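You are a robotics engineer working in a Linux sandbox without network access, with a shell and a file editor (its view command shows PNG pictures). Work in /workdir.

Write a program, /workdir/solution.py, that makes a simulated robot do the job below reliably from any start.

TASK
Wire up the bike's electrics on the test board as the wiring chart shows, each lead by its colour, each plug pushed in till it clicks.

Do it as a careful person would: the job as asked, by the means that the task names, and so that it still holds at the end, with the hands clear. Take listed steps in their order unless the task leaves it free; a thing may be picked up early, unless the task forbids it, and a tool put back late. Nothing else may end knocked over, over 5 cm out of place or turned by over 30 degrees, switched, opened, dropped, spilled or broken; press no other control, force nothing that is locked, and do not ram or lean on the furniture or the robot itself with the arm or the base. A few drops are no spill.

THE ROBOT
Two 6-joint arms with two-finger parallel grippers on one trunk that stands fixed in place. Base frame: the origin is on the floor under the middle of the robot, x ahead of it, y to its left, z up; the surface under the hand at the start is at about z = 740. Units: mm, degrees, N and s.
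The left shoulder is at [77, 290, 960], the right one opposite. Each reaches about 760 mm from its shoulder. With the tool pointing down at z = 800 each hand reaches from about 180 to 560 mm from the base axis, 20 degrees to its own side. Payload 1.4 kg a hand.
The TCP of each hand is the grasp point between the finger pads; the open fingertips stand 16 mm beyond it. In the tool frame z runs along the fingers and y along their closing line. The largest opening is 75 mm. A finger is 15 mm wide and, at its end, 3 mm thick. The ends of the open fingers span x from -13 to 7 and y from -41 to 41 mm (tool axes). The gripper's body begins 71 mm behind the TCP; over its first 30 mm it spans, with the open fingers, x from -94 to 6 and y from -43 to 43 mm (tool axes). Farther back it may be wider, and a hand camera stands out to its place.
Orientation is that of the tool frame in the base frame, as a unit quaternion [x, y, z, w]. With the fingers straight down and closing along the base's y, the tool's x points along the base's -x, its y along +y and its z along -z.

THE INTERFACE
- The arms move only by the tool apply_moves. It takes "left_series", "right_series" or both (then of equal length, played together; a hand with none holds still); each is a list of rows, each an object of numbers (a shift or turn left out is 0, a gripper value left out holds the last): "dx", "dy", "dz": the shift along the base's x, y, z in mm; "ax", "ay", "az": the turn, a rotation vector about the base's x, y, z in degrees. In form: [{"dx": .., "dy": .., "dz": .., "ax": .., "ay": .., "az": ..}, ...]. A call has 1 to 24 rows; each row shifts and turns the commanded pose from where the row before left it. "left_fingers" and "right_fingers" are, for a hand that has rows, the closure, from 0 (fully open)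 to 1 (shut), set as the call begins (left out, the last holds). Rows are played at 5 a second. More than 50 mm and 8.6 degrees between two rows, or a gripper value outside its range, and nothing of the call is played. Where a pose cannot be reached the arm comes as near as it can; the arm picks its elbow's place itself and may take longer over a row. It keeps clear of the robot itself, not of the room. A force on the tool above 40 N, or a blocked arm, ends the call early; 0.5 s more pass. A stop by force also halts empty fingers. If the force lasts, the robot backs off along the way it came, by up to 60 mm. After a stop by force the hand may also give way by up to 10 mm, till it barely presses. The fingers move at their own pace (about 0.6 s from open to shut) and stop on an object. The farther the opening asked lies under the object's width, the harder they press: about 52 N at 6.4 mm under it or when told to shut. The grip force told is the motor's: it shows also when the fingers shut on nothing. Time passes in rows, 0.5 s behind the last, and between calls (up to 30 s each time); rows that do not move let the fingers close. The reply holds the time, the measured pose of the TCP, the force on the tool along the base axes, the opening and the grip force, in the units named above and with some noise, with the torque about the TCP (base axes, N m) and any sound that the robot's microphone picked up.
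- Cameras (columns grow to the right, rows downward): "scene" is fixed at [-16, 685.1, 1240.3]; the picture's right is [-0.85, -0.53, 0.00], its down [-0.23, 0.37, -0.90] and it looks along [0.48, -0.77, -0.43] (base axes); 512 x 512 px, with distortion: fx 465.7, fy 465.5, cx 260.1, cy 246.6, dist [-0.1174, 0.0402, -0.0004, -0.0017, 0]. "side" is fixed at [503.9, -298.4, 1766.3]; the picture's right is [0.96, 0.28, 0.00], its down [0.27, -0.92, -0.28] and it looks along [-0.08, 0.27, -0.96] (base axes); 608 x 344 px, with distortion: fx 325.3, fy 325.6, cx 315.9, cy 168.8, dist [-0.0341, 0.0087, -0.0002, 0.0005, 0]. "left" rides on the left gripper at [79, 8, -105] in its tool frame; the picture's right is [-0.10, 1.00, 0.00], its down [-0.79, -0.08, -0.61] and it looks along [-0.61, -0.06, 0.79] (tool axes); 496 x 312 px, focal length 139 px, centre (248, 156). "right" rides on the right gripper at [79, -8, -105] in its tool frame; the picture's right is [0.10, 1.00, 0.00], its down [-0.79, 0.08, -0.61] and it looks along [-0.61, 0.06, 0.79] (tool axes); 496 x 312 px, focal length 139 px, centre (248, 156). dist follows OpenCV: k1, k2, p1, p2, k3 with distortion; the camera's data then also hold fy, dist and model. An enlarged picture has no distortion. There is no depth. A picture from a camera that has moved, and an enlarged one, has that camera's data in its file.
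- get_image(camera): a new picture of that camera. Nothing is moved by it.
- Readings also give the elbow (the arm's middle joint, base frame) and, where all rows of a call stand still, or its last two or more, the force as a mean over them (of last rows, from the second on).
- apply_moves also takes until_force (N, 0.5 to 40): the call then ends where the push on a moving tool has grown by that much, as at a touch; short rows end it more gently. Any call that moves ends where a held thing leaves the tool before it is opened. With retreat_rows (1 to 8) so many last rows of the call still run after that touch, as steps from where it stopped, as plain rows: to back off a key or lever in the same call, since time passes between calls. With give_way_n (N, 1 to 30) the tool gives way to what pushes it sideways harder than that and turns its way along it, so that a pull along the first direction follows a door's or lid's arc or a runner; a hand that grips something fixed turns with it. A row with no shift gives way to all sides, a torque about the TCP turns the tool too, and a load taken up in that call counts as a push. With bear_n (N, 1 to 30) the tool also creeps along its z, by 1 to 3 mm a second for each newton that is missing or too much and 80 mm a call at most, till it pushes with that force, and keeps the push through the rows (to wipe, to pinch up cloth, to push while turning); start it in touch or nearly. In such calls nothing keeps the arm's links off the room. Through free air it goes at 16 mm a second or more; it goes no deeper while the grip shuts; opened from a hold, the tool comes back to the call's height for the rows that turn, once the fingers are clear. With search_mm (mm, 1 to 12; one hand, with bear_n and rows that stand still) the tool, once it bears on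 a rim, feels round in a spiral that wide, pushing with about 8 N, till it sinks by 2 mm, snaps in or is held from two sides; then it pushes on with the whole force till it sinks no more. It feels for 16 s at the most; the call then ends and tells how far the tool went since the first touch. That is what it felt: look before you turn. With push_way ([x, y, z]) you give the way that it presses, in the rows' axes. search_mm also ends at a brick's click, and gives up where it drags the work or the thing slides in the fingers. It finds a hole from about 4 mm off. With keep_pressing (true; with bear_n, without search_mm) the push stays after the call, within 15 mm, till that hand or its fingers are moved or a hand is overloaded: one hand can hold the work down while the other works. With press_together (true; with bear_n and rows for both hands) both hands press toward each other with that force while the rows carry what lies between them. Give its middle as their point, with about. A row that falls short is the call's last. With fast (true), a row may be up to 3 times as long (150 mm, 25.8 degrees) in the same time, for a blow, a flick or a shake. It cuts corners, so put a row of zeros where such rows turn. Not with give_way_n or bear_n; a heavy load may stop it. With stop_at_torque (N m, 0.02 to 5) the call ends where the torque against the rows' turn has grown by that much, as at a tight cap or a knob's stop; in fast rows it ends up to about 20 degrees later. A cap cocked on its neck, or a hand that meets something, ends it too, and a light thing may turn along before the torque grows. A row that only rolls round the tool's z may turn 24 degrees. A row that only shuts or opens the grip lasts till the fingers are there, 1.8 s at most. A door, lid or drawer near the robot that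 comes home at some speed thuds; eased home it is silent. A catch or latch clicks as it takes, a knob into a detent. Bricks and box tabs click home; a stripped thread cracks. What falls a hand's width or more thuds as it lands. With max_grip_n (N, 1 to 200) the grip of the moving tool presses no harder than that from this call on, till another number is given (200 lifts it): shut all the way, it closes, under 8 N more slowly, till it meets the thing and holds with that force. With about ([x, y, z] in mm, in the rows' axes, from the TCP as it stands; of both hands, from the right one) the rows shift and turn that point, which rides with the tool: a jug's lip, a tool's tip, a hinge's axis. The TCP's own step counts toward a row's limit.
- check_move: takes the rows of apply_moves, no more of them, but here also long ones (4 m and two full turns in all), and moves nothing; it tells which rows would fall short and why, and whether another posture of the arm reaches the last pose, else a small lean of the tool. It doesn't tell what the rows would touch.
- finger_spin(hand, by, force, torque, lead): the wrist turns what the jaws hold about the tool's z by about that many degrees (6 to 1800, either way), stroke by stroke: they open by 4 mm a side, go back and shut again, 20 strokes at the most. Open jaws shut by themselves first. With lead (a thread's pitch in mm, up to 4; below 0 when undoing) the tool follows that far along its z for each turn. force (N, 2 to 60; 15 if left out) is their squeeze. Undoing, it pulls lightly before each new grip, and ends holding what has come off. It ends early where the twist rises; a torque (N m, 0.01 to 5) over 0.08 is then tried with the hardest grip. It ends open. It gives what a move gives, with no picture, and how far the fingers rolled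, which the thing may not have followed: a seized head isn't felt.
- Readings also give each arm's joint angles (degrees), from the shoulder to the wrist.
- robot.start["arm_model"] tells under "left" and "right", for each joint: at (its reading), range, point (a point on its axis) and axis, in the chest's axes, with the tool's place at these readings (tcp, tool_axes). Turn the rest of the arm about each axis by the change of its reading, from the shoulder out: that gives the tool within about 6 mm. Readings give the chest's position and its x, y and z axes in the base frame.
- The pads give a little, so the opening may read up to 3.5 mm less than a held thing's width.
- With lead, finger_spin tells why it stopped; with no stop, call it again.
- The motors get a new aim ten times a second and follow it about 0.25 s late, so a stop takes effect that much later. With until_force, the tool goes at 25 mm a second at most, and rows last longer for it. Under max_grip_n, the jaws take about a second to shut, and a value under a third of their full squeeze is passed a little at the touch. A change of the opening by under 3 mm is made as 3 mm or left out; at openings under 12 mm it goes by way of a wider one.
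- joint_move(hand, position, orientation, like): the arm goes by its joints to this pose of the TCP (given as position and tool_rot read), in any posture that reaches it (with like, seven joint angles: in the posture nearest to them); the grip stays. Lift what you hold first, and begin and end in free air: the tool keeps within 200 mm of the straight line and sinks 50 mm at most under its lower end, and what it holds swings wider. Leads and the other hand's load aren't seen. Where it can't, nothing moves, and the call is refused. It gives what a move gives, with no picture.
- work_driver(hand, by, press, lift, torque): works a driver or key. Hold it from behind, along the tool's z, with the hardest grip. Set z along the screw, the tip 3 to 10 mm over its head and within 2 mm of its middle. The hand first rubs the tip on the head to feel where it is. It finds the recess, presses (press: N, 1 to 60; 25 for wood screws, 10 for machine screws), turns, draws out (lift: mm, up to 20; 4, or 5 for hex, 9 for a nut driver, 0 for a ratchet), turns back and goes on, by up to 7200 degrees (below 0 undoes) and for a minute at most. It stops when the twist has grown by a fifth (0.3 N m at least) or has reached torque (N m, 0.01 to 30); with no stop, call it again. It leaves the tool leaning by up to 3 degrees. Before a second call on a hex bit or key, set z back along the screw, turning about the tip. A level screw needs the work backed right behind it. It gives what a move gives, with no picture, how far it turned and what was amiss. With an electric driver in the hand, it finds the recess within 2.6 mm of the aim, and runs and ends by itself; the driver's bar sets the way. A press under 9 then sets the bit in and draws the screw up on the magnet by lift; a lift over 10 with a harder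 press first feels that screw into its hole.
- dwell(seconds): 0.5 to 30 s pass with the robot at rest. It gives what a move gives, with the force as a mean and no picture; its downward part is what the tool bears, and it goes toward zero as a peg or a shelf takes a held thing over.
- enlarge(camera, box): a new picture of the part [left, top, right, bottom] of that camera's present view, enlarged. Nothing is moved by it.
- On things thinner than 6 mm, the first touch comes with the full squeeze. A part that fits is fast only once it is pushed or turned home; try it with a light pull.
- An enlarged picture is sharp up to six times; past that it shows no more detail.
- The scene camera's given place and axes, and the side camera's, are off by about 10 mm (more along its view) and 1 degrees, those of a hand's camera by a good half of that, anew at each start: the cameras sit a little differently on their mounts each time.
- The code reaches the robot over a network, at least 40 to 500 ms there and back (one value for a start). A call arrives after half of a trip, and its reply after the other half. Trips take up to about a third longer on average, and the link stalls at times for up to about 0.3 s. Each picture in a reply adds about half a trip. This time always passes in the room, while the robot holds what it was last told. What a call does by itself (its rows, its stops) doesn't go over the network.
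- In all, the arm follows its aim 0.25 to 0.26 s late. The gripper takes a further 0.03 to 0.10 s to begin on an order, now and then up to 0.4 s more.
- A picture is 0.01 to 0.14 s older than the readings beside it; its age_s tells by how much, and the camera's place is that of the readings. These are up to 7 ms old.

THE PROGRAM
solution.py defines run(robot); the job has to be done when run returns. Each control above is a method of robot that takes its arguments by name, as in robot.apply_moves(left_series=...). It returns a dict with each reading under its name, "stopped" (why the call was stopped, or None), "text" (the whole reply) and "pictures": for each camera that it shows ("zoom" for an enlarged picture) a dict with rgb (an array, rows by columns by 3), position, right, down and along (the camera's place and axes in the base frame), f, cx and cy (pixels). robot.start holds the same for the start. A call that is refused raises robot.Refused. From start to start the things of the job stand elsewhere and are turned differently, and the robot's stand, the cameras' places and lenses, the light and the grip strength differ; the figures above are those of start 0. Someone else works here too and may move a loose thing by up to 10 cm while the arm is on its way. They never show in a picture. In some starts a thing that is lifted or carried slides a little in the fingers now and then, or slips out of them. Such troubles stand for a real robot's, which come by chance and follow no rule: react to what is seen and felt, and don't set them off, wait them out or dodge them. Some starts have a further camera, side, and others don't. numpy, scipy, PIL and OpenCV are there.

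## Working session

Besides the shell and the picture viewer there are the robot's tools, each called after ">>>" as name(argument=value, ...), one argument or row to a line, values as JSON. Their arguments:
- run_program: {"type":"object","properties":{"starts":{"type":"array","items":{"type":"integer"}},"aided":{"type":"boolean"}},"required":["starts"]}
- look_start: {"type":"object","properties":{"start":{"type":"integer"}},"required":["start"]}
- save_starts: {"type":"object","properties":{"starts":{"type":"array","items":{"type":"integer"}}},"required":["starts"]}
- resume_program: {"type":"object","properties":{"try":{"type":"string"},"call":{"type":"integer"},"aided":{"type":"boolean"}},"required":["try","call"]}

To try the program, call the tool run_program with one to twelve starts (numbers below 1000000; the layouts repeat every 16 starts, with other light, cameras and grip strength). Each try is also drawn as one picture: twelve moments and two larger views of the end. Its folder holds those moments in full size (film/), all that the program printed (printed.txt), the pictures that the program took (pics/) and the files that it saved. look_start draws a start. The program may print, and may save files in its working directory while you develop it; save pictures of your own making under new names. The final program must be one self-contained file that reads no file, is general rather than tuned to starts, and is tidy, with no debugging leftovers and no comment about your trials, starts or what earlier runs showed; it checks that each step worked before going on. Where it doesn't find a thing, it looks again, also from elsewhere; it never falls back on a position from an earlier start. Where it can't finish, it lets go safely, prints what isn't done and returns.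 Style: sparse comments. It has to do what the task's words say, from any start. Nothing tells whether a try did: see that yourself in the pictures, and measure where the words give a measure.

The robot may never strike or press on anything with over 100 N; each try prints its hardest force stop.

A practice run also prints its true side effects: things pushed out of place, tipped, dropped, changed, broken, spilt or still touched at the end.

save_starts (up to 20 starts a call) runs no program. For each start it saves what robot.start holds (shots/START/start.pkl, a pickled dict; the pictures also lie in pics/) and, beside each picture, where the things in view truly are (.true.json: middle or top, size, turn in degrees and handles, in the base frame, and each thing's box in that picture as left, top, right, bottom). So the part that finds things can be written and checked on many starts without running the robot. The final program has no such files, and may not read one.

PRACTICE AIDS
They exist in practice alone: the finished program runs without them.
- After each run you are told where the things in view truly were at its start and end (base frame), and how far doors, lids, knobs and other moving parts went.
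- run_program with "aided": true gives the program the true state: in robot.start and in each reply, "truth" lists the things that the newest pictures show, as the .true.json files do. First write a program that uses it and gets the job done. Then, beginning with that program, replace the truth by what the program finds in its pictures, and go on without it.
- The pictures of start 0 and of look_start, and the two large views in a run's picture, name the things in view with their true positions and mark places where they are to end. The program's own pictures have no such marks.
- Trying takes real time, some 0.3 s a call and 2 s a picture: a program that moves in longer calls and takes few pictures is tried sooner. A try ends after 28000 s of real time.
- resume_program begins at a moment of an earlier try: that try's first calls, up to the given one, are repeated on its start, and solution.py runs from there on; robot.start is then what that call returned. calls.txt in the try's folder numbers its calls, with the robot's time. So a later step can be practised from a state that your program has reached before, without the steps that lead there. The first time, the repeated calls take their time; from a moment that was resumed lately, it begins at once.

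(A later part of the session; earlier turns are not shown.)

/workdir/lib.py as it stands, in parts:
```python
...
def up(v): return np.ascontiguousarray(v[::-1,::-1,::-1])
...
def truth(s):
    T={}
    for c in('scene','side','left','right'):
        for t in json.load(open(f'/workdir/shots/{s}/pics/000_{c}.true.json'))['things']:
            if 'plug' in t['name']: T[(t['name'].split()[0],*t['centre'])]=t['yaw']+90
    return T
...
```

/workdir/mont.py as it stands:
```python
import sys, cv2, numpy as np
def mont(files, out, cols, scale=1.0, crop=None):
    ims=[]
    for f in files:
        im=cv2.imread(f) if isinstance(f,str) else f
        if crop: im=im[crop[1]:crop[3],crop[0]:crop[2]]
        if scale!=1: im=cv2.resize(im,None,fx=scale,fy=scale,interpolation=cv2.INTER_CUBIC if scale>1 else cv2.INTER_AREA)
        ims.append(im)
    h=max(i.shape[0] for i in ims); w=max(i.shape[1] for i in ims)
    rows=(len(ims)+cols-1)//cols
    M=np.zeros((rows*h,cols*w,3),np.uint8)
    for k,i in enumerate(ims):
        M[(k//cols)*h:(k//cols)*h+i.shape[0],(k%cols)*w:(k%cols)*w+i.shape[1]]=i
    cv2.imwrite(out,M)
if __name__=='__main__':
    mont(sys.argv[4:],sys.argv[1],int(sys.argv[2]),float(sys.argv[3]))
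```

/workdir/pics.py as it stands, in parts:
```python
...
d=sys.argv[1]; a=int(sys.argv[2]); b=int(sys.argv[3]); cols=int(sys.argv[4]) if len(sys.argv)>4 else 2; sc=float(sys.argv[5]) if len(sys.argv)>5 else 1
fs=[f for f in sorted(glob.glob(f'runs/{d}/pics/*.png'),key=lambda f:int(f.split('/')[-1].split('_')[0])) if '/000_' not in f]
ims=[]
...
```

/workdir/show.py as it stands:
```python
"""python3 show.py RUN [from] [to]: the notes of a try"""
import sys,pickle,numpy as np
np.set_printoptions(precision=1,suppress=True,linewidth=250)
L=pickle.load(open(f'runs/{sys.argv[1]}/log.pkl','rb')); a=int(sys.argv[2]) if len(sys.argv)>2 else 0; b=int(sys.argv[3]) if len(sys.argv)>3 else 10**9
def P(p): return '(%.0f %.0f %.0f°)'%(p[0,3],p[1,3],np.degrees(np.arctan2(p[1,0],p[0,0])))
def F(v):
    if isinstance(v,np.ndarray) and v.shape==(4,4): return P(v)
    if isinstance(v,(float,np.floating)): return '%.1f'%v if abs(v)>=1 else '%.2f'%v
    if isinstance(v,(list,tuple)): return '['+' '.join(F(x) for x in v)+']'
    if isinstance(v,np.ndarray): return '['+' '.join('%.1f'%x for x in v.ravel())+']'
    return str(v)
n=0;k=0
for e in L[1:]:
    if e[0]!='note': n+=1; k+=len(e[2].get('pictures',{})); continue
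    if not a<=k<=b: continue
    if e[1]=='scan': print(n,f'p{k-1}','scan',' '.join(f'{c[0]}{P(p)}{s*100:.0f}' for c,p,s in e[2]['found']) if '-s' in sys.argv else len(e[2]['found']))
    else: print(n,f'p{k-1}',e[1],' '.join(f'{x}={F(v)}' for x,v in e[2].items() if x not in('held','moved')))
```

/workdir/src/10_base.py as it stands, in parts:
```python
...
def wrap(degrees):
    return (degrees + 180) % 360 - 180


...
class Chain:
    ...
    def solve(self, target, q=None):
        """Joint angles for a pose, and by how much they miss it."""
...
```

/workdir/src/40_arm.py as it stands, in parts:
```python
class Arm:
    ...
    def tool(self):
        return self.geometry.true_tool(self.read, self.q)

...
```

View /workdir/runs/016_start1/film.png

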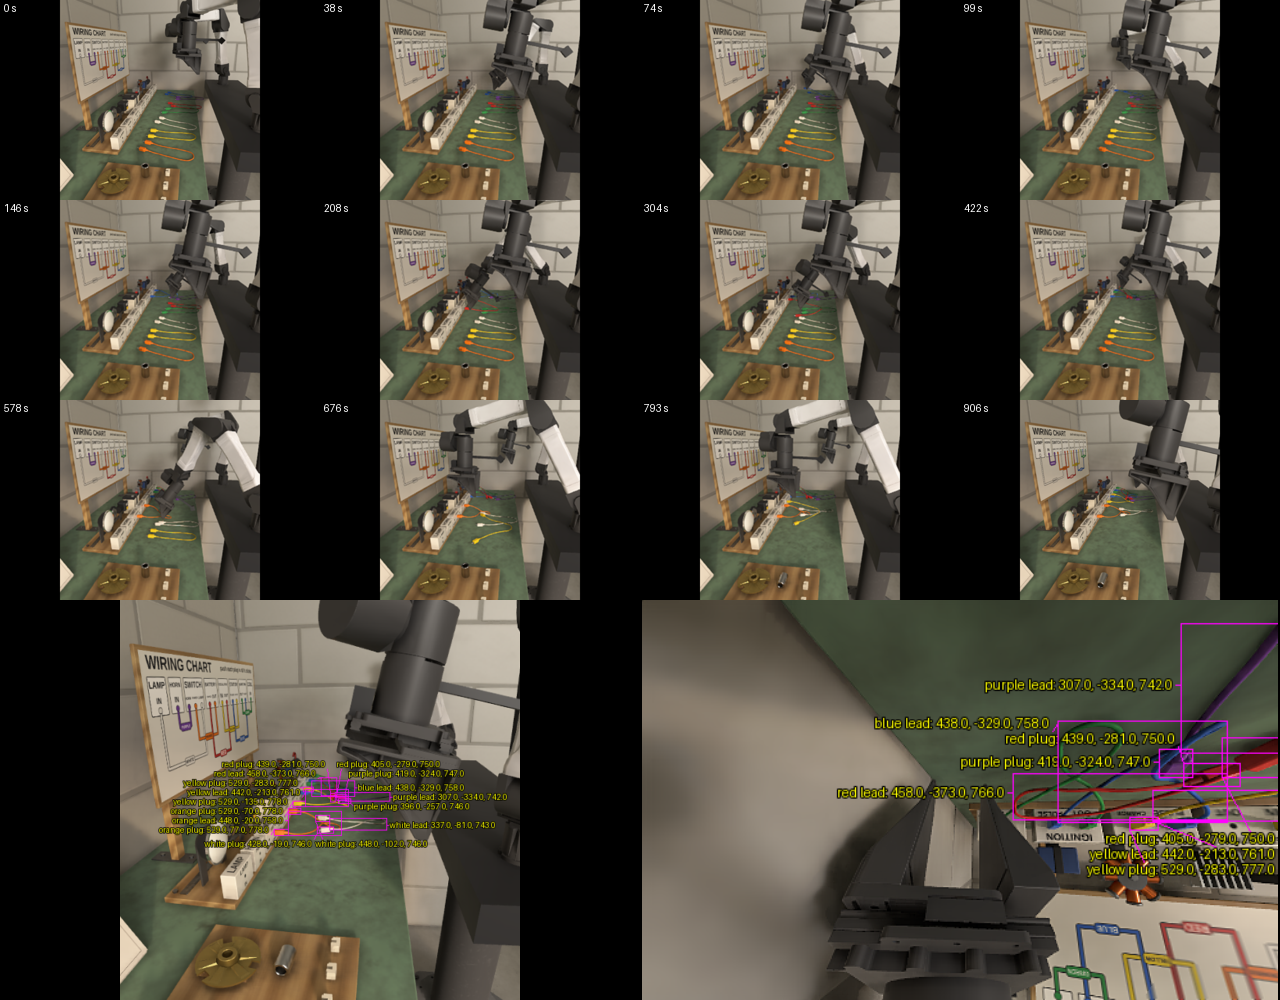

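```bash
cd /workdir && python3 show.py 016_start1 -s | cut -c1-260 | head -90
```

```text
Traceback (most recent call last):
  File "/workdir/show.py", line 4, in <module>
    L=pickle.load(open(f'runs/{sys.argv[1]}/log.pkl','rb')); a=int(sys.argv[2]) if len(sys.argv)>2 else 0; b=int(sys.argv[3]) if len(sys.argv)>3 else 10**9
                                                               ~~~^^^^^^^^^^^^^
ValueError: invalid literal for int() with base 10: '-s'
```

```bash
cd /workdir && for r in 1 2 4 6; do echo == $r; python3 show.py 016_start$r 0 999 | grep -E "seat|shift |trouble|clicked=True" | sed -e 's/trace=.*clicked/clicked/' -e 's/stopped.*//' -e 's/grasp=.*//' | cut -c1-110 | head -42; done
```

```text
== 1
40 p21 seat colour=blue hand=right plug=(450 -397 -18°) socket=12
62 p24 try socket=12 aim=[0 0 0] clicked=True 
66 p25 seat colour=blue hand=right plug=(469 -473 -13°) socket=9
88 p28 try socket=9 aim=[0 0 0] clicked=True 
92 p29 seat colour=red hand=right plug=(406 -206 -5°) socket=8
114 p32 try socket=8 aim=[0 0 0] clicked=True 
118 p33 seat colour=red hand=right plug=(401 -127 -10°) socket=5
184 p37 seat colour=red hand=right plug=(455 -10 18°) socket=5
205 p40 try socket=5 aim=[0 0 0] clicked=True 
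211 p42 seat colour=green hand=right plug=(428 -107 15°) socket=11
234 p45 try socket=11 aim=[0 0 0] clicked=True 
238 p46 seat colour=green hand=right plug=(423 -57 38°) socket=13
266 p50 try socket=13 aim=[0 0 0] clicked=True 
271 p51 seat colour=orange hand=left plug=(453 246 -14°) socket=3
293 p54 try socket=3 aim=[0 0 0] clicked=True 
297 p55 seat colour=orange hand=left plug=(467 287 46°) socket=6
318 p58 try socket=6 aim=[0 0 0] clicked=True 
322 p59 seat colour=white hand=left plug=(425 21 -8°) socket=4
338 p62 trouble colour=white text=the fingers did not close on the white plug alone
342 p63 shift colour=white hand=left plug=(431 50 8°) spot=(340 10 -0°) 
353 p65 trouble colour=white text=the fingers did not close on the white plug alone
357 p66 seat colour=white hand=left plug=(427 74 15°) socket=4
360 p67 trouble colour=white text=
364 p68 shift colour=white hand=left plug=(426 77 14°) spot=(419 45 -0°) 
387 p73 shift colour=yellow hand=left plug=(449 153 -2°) spot=(418 -51 -0°) 
407 p77 shift colour=yellow hand=left plug=(424 236 56°) spot=(431 39 -0°) 
429 p81 seat colour=yellow hand=right plug=(415 17 -31°) socket=7
462 p84 try socket=7 aim=[0 2 0] clicked=True 
467 p85 seat colour=yellow hand=right plug=(448 79 51°) socket=10
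490 p88 try socket=10 aim=[0 0 0] clicked=True 
500 p92 shift colour=purple hand=right plug=(363 -290 13°) spot=(377 -9 -0°) 
509 p94 trouble colour=purple text=
519 p98 shift colour=purple hand=right plug=(386 -280 -21°) spot=(395 3 -0°) 
530 p100 trouble colour=purple text=the fingers did not close on the purple plug alone
== 2
40 p21 seat colour=blue hand=right plug=(411 -282 -12°) socket=12
63 p24 trouble colour=blue text=row 1 steps farther than a row can; nothing moved
68 p25 shift colour=blue hand=right plug=(433 -299 -12°) spot=(417 -372 -1°) 
83 p28 seat colour=green hand=right plug=(422 -22 -1°) socket=11
104 p31 trouble colour=green text=row 1 steps farther than a row can; nothing moved
109 p32 shift colour=green hand=right plug=(434 -260 -35°) spot=(421 -168 -1°) 
127 p35 seat colour=white hand=left plug=(420 104 1°) socket=4
155 p39 try socket=4 aim=[0 0 0] clicked=True 
159 p40 seat colour=white hand=left plug=(432 55 3°) socket=0
180 p43 trouble colour=white text=row 1 steps farther than a row can; nothing moved
185 p44 shift colour=white hand=left plug=(429 374 47°) spot=(354 319 -1°) 
207 p48 seat colour=white hand=left plug=(379 324 69°) socket=0
231 p51 trouble colour=white text=row 1 steps farther than a row can; nothing moved
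236 p52 shift colour=white hand=left plug=(430 367 48°) spot=(428 437 -1°) 
257 p56 trouble colour=white text=the fingers did not close on the white plug alone
259 p57 seat colour=white hand=left plug=(402 377 56°) socket=0
283 p60 trouble colour=white text=row 1 steps farther than a row can; nothing moved
296 p64 shift colour=white hand=left plug=(448 374 47°) spot=(396 366 -1°) 
318 p68 seat colour=red hand=right plug=(442 -62 -2°) socket=8
341 p71 try socket=8 aim=[0 0 0] clicked=True 
345 p72 seat colour=red hand=left plug=(436 -110 13°) socket=5
369 p75 trouble colour=red text=row 1 steps farther than a row can; nothing moved
379 p78 shift colour=red hand=right plug=(464 -105 -19°) spot=(410 -120 -1°) 
381 p79 trouble colour=red text=no red plug there
383 p80 seat colour=red hand=left plug=(463 -104 -19°) socket=5
384 p80 trouble colour=red text=
391 p83 trouble colour=red text=
397 p86 shift colour=red hand=right plug=(454 -100 142°) spot=(327 -106 -1°) 
399 p87 trouble colour=red text=the red plug lies otherwise than expected
405 p90 shift colour=red hand=right plug=(454 -100 142°) spot=(380 -119 -1°) 
406 p90 trouble colour=red text=
410 p91 seat colour=orange hand=left plug=(439 335 -3°) socket=3
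412 p92 trouble colour=orange text=no orange plug there
417 p93 shift colour=orange hand=left plug=(439 335 -6°) spot=(341 295 -1°) 
435 p96 trouble colour=orange text=
440 p97 seat colour=yellow hand=left plug=(454 220 12°) socket=7
462 p100 try socket=7 aim=[0 0 0] clicked=True 
468 p102 shift colour=yellow hand=left plug=(441 255 57°) spot=(374 -119 -1°) 
484 p105 seat colour=yellow hand=right plug=(376 -75 -40°) socket=10
507 p108 trouble colour=yellow text=row 1 steps farther than a row can; nothing moved
512 p109 shift colour=yellow hand=right plug=(431 -194 -41°) spot=(422 -132 -1°) 
534 p113 seat colour=yellow hand=right plug=(430 -128 -11°) socket=10
== 4
40 p21 seat colour=blue hand=right plug=(403 -419 16°) socket=12
61 p24 try socket=12 aim=[0 0 0] clicked=True 
65 p25 seat colour=blue hand=right plug=(417 -469 16°) socket=9
87 p28 trouble colour=blue text=row 1 steps farther than a row can; nothing moved
92 p29 shift colour=blue hand=right plug=(421 -284 45°) spot=(418 -353 1°) 
109 p32 seat colour=blue hand=right plug=(423 -350 37°) socket=9
135 p36 trouble colour=blue text=row 1 steps farther than a row can; nothing moved
140 p37 shift colour=blue hand=right plug=(421 -282 41°) spot=(417 -347 1°) 
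157 p40 seat colour=blue hand=right plug=(417 -342 6°) socket=9
180 p43 trouble colour=blue text=row 1 steps farther than a row can; nothing moved
185 p44 shift colour=blue hand=right plug=(420 -282 38°) spot=(417 -347 1°) 
199 p47 seat colour=white hand=right plug=(397 -28 9°) socket=4
226 p51 try socket=4 aim=[0 0 0] clicked=True 
230 p52 seat colour=white hand=left plug=(428 36 -5°) socket=0
261 p57 trouble colour=white text=row 1 steps farther than a row can; nothing moved
273 p61 shift colour=white hand=right plug=(174 -427 90°) spot=(388 49 -29°) 
275 p62 trouble colour=white text=no white plug there
278 p63 seat colour=white hand=left plug=(424 233 41°) socket=0
295 p66 seat colour=white hand=left plug=(391 261 21°) socket=0
325 p69 try socket=0 aim=[0 2 0] clicked=True 
330 p70 seat colour=red hand=right plug=(419 -210 -11°) socket=8
353 p73 trouble colour=red text=row 1 steps farther than a row can; nothing moved
360 p75 shift colour=green hand=right plug=(332 -112 -18°) spot=(338 -264 1°) 
387 p80 seat colour=green hand=right plug=(348 -255 -27°) socket=11
410 p83 trouble colour=green text=row 1 steps farther than a row can; nothing moved
415 p84 shift colour=green hand=right plug=(465 -350 6°) spot=(418 -401 1°) 
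420 p85 trouble colour=green text=
422 p86 shift colour=red hand=right plug=(462 -278 -10°) spot=(416 -239 1°) 
444 p90 seat colour=orange hand=left plug=(356 176 -6°) socket=3
470 p94 try socket=3 aim=[0 0 0] clicked=True 
474 p95 seat colour=orange hand=right plug=(365 218 50°) socket=6
503 p100 seat colour=orange hand=right plug=(325 195 56°) socket=6
533 p104 trouble colour=orange text=row 1 steps farther than a row can; nothing moved
== 6
42 p22 shift colour=green hand=right plug=(377 -82 -4°) spot=(470 -228 1°) 
65 p27 shift colour=green hand=right plug=(384 -36 44°) spot=(433 -168 1°) 
84 p31 trouble colour=green text=
91 p33 shift colour=green hand=right plug=(386 -30 55°) spot=(433 -168 1°) 
107 p36 shift colour=green hand=right plug=(457 -224 6°) spot=(477 -269 1°) 
125 p39 seat colour=orange hand=left plug=(431 264 -23°) socket=3
153 p43 trouble colour=orange text=row 1 steps farther than a row can; nothing moved
158 p44 seat colour=white hand=left plug=(469 52 28°) socket=4
191 p49 trouble colour=white text=row 1 steps farther than a row can; nothing moved
204 p53 shift colour=white hand=left plug=(495 23 -29°) spot=(471 85 1°) 
221 p56 shift colour=orange hand=left plug=(481 285 18°) spot=(468 217 1°) 
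242 p60 trouble colour=orange text=the fingers did not close on the orange plug alone
244 p61 seat colour=orange hand=left plug=(485 274 14°) socket=3
265 p65 trouble colour=orange text=the fingers did not close on the orange plug alone
267 p66 shift colour=orange hand=left plug=(487 275 13°) spot=(468 205 1°) 
289 p70 seat colour=white hand=left plug=(482 103 -28°) socket=4
311 p73 trouble colour=white text=row 1 steps farther than a row can; nothing moved
317 p74 seat colour=red hand=right plug=(481 -187 4°) socket=8
340 p77 trouble colour=red text=row 1 steps farther than a row can; nothing moved
345 p78 shift colour=red hand=right plug=(484 -169 17°) spot=(476 -100 1°) 
362 p81 seat colour=blue hand=right plug=(503 -399 -0°) socket=12
386 p84 trouble colour=blue text=row 1 steps farther than a row can; nothing moved
391 p85 shift colour=blue hand=right plug=(482 -380 5°) spot=(481 -316 1°) 
418 p90 shift colour=white hand=left plug=(482 265 16°) spot=(465 302 1°) 
440 p94 shift colour=purple hand=right plug=(418 -204 10°) spot=(400 42 1°) 
452 p96 trouble colour=purple text=
458 p98 shift colour=purple hand=right plug=(436 -186 19°) spot=(400 42 1°) 
469 p100 trouble colour=purple text=
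476 p102 shift colour=purple hand=right plug=(424 -467 -23°) spot=(446 -389 1°) 
492 p105 seat colour=blue hand=right plug=(497 -348 3°) socket=12
512 p108 try socket=12 aim=[0 0 0] clicked=True 
516 p109 seat colour=blue hand=right plug=(511 -309 37°) socket=9
537 p113 trouble colour=blue text=the fingers did not close on the blue plug alone
539 p114 shift colour=blue hand=right plug=(517 -314 27°) spot=(479 -256 1°) 
561 p118 seat colour=blue hand=right plug=(487 -254 21°) socket=9
583 p121 trouble colour=blue text=row 1 steps farther than a row can; nothing moved
588 p122 shift colour=blue hand=right plug=(490 -229 33°) spot=(396 -276 1°) 
605 p125 seat colour=green hand=right plug=(498 -298 11°) socket=11
628 p128 trouble colour=green text=row 1 steps farther than a row can; nothing moved
633 p129 shift colour=green hand=right plug=(484 -332 1°) spot=(483 -430 1°) 
652 p133 shift colour=purple hand=right plug=(446 -293 31°) spot=(438 -65 1°) 
662 p135 trouble colour=purple text=
```

```bash
cd /workdir && cat > t31.py <<'E'
from lib import *
for s in range(16):
    W,V=pickle.load(open(f'surv/w{s}.pkl','rb'))[:2]
    T=truth(s)
    print(s,'face %.0f mid %.0f'%tuple(W.board[:2]),' '.join(f'{k[0][0]}({k[1]:.0f},{k[2]:.0f},{wrap(a):.0f})' for k,a in sorted(T.items(),key=lambda t:-t[0][2])))
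E
python3 t31.py; cat t29.py
```

```text
0 face 476 mid -47 o(389,295,3) o(384,278,19) y(378,189,-14) y(364,143,-19) w(452,122,-13) w(441,75,-13) r(359,-145,-2) r(374,-199,0) p(393,-244,-38) p(363,-283,-30)
1 face 545 mid -94 o(460,296,-13) o(449,249,-13) y(447,201,-1) y(446,153,-1) w(443,66,-18) w(428,20,-18) r(381,-159,-21) r(406,-205,-5) p(360,-289,12) p(362,-333,15)
2 face 491 mid -3 o(430,407,2) o(432,359,2) y(437,279,14) y(449,232,14) w(419,113,4) w(423,65,4) r(448,-53,-14) r(431,-97,-20) p(387,-187,-7) p(382,-235,-7)
3 face 541 mid -50 o(483,342,4) o(481,293,6) y(425,220,-20) y(423,178,-25) w(447,116,-14) w(435,70,-14) r(440,-131,-13) r(430,-178,-13) p(368,-244,33) p(395,-284,33)
4 face 482 mid -136 o(377,221,-6) o(372,173,-6) y(393,128,-13) y(382,81,-13) w(402,15,9) w(409,-32,9) r(429,-217,-13) r(418,-263,-13) p(368,-340,-1) p(367,-388,-1)
5 face 534 mid 9 o(497,385,-18) o(482,339,-18) y(448,258,-3) y(446,210,-3) w(449,155,-20) w(432,110,-20) r(364,-45,-20) r(348,-90,-20) p(498,-206,-35) p(470,-245,-35)
6 face 540 mid -82 o(459,305,-25) o(439,261,-25) y(467,139,-6) y(462,92,-6) w(472,44,27) w(494,1,27) r(478,-150,2) r(479,-198,2) p(414,-214,7) p(420,-262,7)
7 face 530 mid -88 o(443,303,-28) o(420,261,-28) y(473,187,-3) y(470,139,-3) w(477,48,-3) w(465,9,-5) r(411,-152,-27) r(389,-195,-27) p(352,-263,21) p(369,-308,21)
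8 face 483 mid 0 o(395,400,-6) o(390,352,-7) y(404,282,9) y(412,235,9) w(422,151,-17) w(409,105,-17) r(361,-90,19) r(386,-137,15) p(403,-220,-34) p(374,-259,-31)
9 face 528 mid -80 o(476,317,-8) o(469,270,-8) y(450,174,17) y(454,129,14) w(450,80,2) w(454,40,-1) r(500,-174,-6) r(495,-222,-6) p(489,-304,-10) p(481,-352,-10)
10 face 486 mid 3 o(409,388,-11) o(401,340,-11) y(434,274,-26) y(413,231,-26) w(451,173,-1) w(450,125,-2) r(389,-80,4) r(392,-128,4) p(344,-222,16) p(358,-268,16)
11 face 531 mid -150 o(500,282,-25) o(479,238,-25) y(504,148,0) y(504,100,0) w(498,23,-9) w(491,-25,-9) r(494,-205,0) r(493,-253,0) p(339,-324,37) p(364,-363,35)
12 face 533 mid -97 o(421,292,18) o(436,246,18) y(432,136,8) y(441,86,9) w(468,45,-31) w(452,-2,-27) r(470,-213,-16) r(457,-259,-16) p(386,-283,20) p(402,-329,20)
13 face 529 mid -74 o(453,298,11) o(463,251,11) y(451,120,16) y(457,80,15) w(451,33,-7) w(452,-9,-4) r(394,-104,-3) r(384,-149,5) p(388,-267,-29) p(365,-309,-29)
14 face 534 mid -85 o(462,257,17) o(476,211,17) y(471,152,-1) y(469,102,-2) w(429,66,-19) w(410,24,-26) r(406,-160,-19) r(390,-205,-19) p(426,-330,19) p(438,-377,15)
15 face 484 mid -50 o(437,351,-25) o(417,307,-25) y(408,216,17) y(422,170,17) w(431,100,2) w(433,52,2) r(382,-126,-20) r(366,-171,-20) p(412,-272,-3) p(409,-320,-3)
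from lib import *
import time
def calib(s):
    G,V=load_survey(s); W=World([G[h] for h in HANDS])
    for h in HANDS:
        B=[v for v in V if v.tag=='board' and v.h==h]; assert match_row(B); W.views+=B
    W.fit()
    for v in V:
        if v.tag=='cal': v.update(); W.sight(v); W.fit()
    for h in HANDS:
        vs=[v for v in V if v.tag=='cal' and v.h==h]
        m=copy.copy(vs[0]); m.rgb=np.max([v.rgb for v in vs],0); m.holes={}; m.tips=find_tips(m)
        if m.tips is not None: W.views.append(m)
        wh=[]
        for v in V:
            if v.h==h and v.tag=='board':
                for side in(9,-9):
                    p=v.project(W.sockets()+[0,side,0]); wh+=list(sample(v.rgb,p[inside(p,5)]))
        G[h].white=np.median(wh,0)
    W.fit(30,6)
    for v in V: v.update()
    return W,V
if __name__=='__main__':
  for s in range(16):
    W,V=calib(s); pickle.dump((W,V),open(f'surv/w{s}.pkl','wb')); T=truth(s)
    t=time.time(); ch=[read_chart(v,W) for v in V if v.tag=='chart']
    out=[]
    for v in V:
        if v.tag=='top':
            F=find_plugs(v,W,COLOURS); o=[]
            for c,p,sc in F:
                m=[(np.linalg.norm(np.array(k[1:3])-p[:2,3]),a) for k,a in T.items() if k[0]==c]
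                d,a=min(m) if m else (-1,heading(p[:3,0]))
                o.append(f'{c[0]}{sc*100:.0f}'+('!' if d>20 or abs(wrap(a-heading(p[:3,0])))>15 else ''))
            out.append(' '.join(o))
    print(s,W.board.round(0),[c and ''.join(x[0] for x in c) for c in ch],out,round(time.time()-t,1))
```

```bash
cd /workdir && cat mont.py; cat > sel.py <<'E'
"""python3 sel.py RUN i,j,k cols scale"""
import sys,glob,cv2
from mont import mont
d=sys.argv[1]; idx=[int(x) for x in sys.argv[2].split(',')]; cols=int(sys.argv[3]) if len(sys.argv)>3 else 2; sc=float(sys.argv[4]) if len(sys.argv)>4 else 1
fs=[f for f in sorted(glob.glob(f'runs/{d}/pics/*.png'),key=lambda f:int(f.split('/')[-1].split('_')[0])) if '/000_' not in f]
ims=[]
for k in idx:
    im=cv2.imread(fs[k])
    if im.shape[1]==496: im=im[::-1,::-1].copy()
    cv2.putText(im,str(k),(4,22),0,.7,(0,255,255),2); ims.append(im)
mont(ims,'v/a.png',cols,sc)
E
python3 sel.py 016_start1 21,25,29,33,37,42,46,51,59,73,85,92 3 1
```

```text
import sys, cv2, numpy as np
def mont(files, out, cols, scale=1.0, crop=None):
    ims=[]
    for f in files:
        im=cv2.imread(f) if isinstance(f,str) else f
        if crop: im=im[crop[1]:crop[3],crop[0]:crop[2]]
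        if scale!=1: im=cv2.resize(im,None,fx=scale,fy=scale,interpolation=cv2.INTER_CUBIC if scale>1 else cv2.INTER_AREA)
        ims.append(im)
    h=max(i.shape[0] for i in ims); w=max(i.shape[1] for i in ims)
    rows=(len(ims)+cols-1)//cols
    M=np.zeros((rows*h,cols*w,3),np.uint8)
    for k,i in enumerate(ims):
        M[(k//cols)*h:(k//cols)*h+i.shape[0],(k%cols)*w:(k%cols)*w+i.shape[1]]=i
    cv2.imwrite(out,M)
if __name__=='__main__':
    mont(sys.argv[4:],sys.argv[1],int(sys.argv[2]),float(sys.argv[3]))
```

View /workdir/v/a.png

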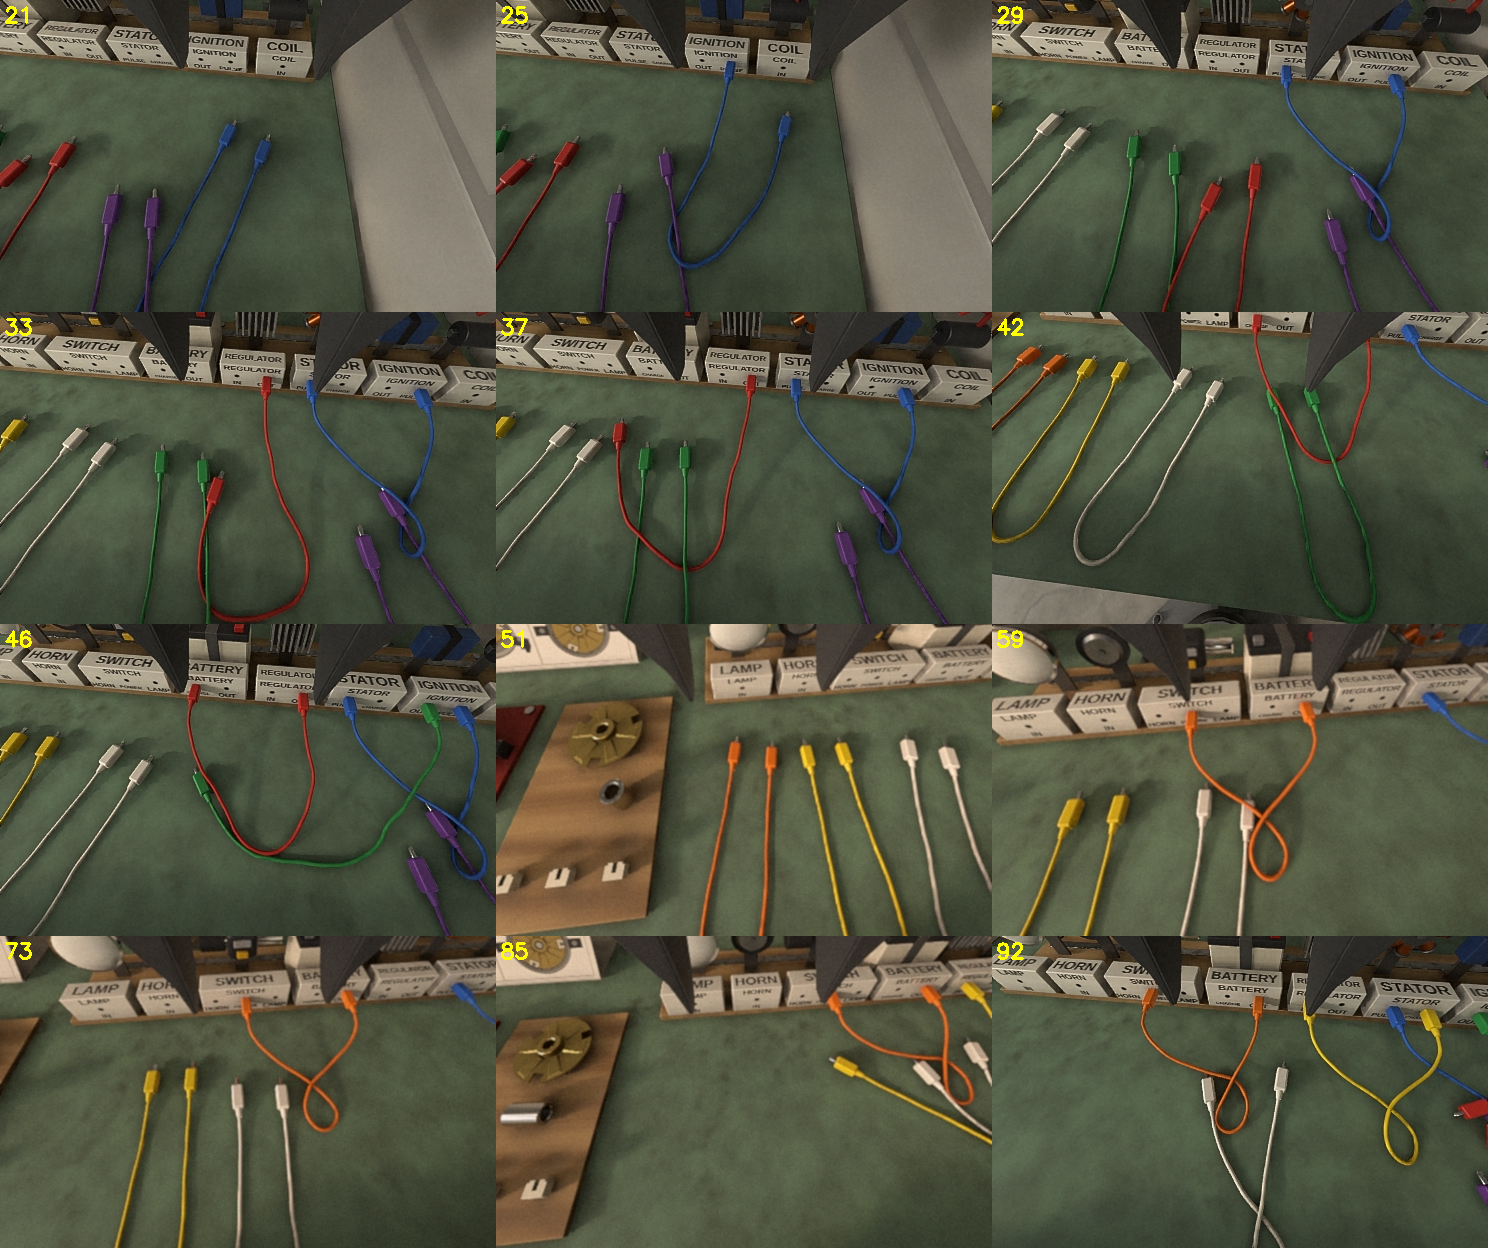

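```bash
cd /workdir && cat > t32.py <<'E'
from lib import *
W,V=pickle.load(open('surv/w1.pkl','rb'))
ch=W.geometries[0].chain
def ok(t):
    q,m=ch.solve(t); return m<1 and min((q-ch.range[:,0]).min(),(ch.range[:,1]-q).min())>.1
def rng(x,z,tilt,yaw=0):
    ys=[y for y in range(-300,620,20) if ok(tool([x,y,z],yaw,tilt))]
    if not ys: return '-'
    gaps=[(a,b) for a,b in zip(ys,ys[1:]) if b-a>20]
    return f'{ys[0]}..{ys[-1]}'+''.join(f' !{a}:{b}' for a,b in gaps)
for z,tilts in((750,(35,15)),(850,(35,)),(950,(15,25,35)),(1050,(35,55)),(1150,(35,55,75)),(1240,(35,55,75,90))):
    for t in tilts:
        print(z,t,[f'{x}: '+rng(x,z,t) for x in(260,300,340,400,450,500)])
E
time python3 t32.py
```

```text
750 35 ['260: -220..600 !200:400', '300: -220..600', '340: -200..600', '400: -180..600', '450: -140..600', '500: -120..600']
750 15 ['260: -200..600', '300: -180..600', '340: -160..600', '400: -120..600', '450: -80..600', '500: -20..600']
850 35 ['260: -200..600', '300: -200..600', '340: -180..600', '400: -160..600', '450: -140..600', '500: -100..600']
950 15 ['260: -120..600', '300: -100..600', '340: -80..600', '400: -40..600', '450: 20..580', '500: 80..520']
950 25 ['260: -140..600', '300: -140..600', '340: -120..600', '400: -80..600', '450: -40..600', '500: 0..600']
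950 35 ['260: -160..600', '300: -160..600', '340: -140..600', '400: -120..600', '450: -100..600', '500: -40..600']
1050 35 ['260: -60..600', '300: -60..600', '340: -60..600', '400: -40..600', '450: 0..600', '500: 40..560']
1050 55 ['260: -120..600', '300: -140..600', '340: -140..600', '400: -120..600', '450: -100..600', '500: -80..600']
1150 35 ['260: -', '300: 220..380', '340: 180..420', '400: 180..420', '450: 220..380', '500: -']
1150 55 ['260: 40..560', '300: -20..600', '340: -40..600', '400: -40..600', '450: -20..600', '500: 20..580']
1150 75 ['260: -100..600', '300: -140..600', '340: -140..600', '400: -140..600', '450: -120..600', '500: -100..600']
1240 35 ['260: -', '300: -', '340: -', '400: -', '450: -', '500: -']
1240 55 ['260: 280..320', '300: 200..400', '340: 140..460', '400: 140..460', '450: 160..440', '500: -']
1240 75 ['260: 40..560', '300: -40..600', '340: -60..600', '400: -60..600', '450: -40..600', '500: 0..600']
1240 90 ['260: 60..540', '300: -180..600', '340: -180..600', '400: -160..600', '450: -140..600', '500: -100..600']
real	0m11.422s
user	0m11.020s
sys	0m0.223s
```

```bash
cd /workdir && python3 - <<'E'
import cv2
from mont import mont
ims=[cv2.imread(f'shots/{s}/pics/000_scene.png') for s in (2,5,8,11)]
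mont(ims,'v/a.png',2,1.3)
E
```

```text
(no output)
```

View /workdir/v/a.png

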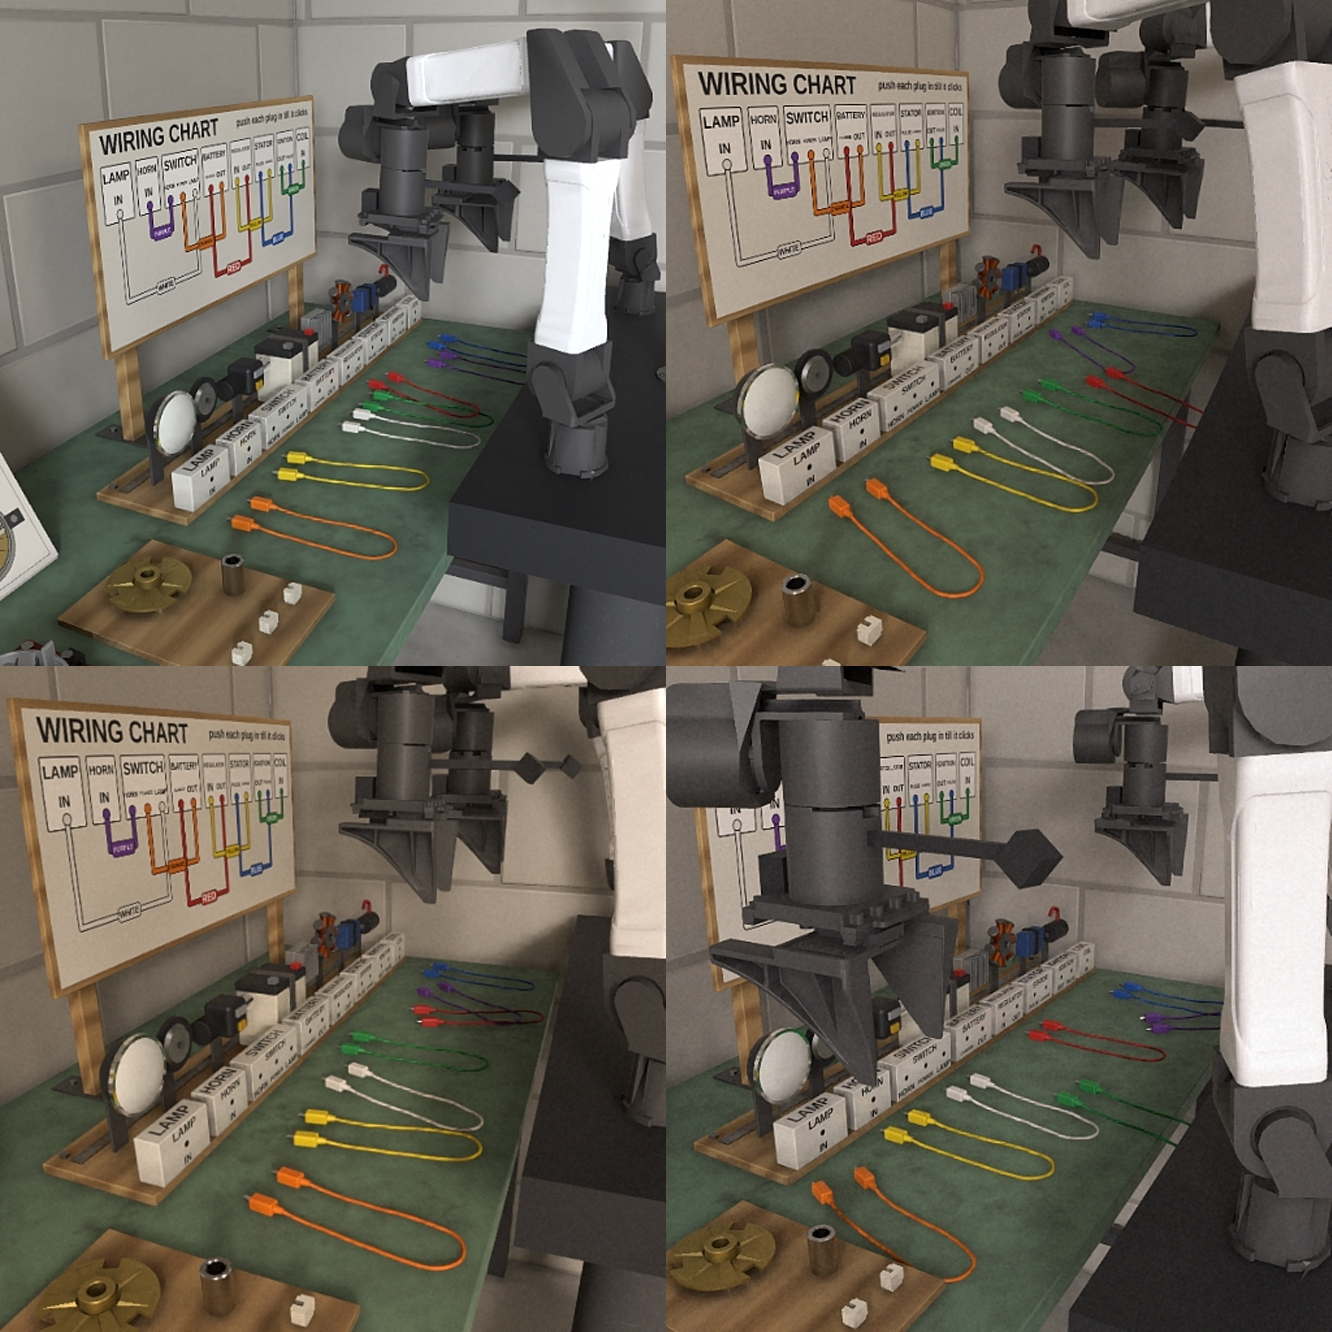

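```bash
cd /workdir && cat > t33.py <<'E'
from lib import *
import sys
W,V=pickle.load(open('surv/w2.pkl','rb'))
print(W.board)
for i,v in enumerate(V): print(i,v.h,v.tag,v.camera[:3,3].round(0),round(v.f))
# rectify right-looking views on candidate wall planes
ims=[]
sel=[v for v in V if v.h=='right']
mont([up(v.rgb) for v in sel],'v/a.png',3,.8)
E
python3 t33.py | tr '\n' ';'
```

```text
[491.07  -3.2   -1.22];0 left chartfull [247. 159. 971.] 139;1 left chart [247. 159. 971.] 278;2 right chartfull [ 240. -192.  968.] 139;3 right chart [ 240. -192.  968.] 278;4 left board [253. 160. 962.] 348;5 left board [253. 160. 962.] 348;6 left board [253. 160. 962.] 348;7 right board [ 246. -191.  968.] 348;8 right board [ 246. -191.  968.] 348;9 right board [ 246. -191.  968.] 348;10 left tips [ 253.  194. 1002.] 492;11 right tips [ 258. -221. 1017.] 492;12 left top [ 323.  193. 1047.] 233;13 right top [ 327. -221. 1068.] 233;14 left cal [259. 247. 863.] 348;15 left cal [259. 197. 856.] 348;16 left cal [250. -31. 862.] 348;17 left cal [243.  -0. 959.] 348;18 right cal [ 240. -276.  871.] 348;19 right cal [ 260. -226.  867.] 348;20 right cal [254.  -4. 872.] 348;21 right cal [242. -32. 969.] 348;
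```

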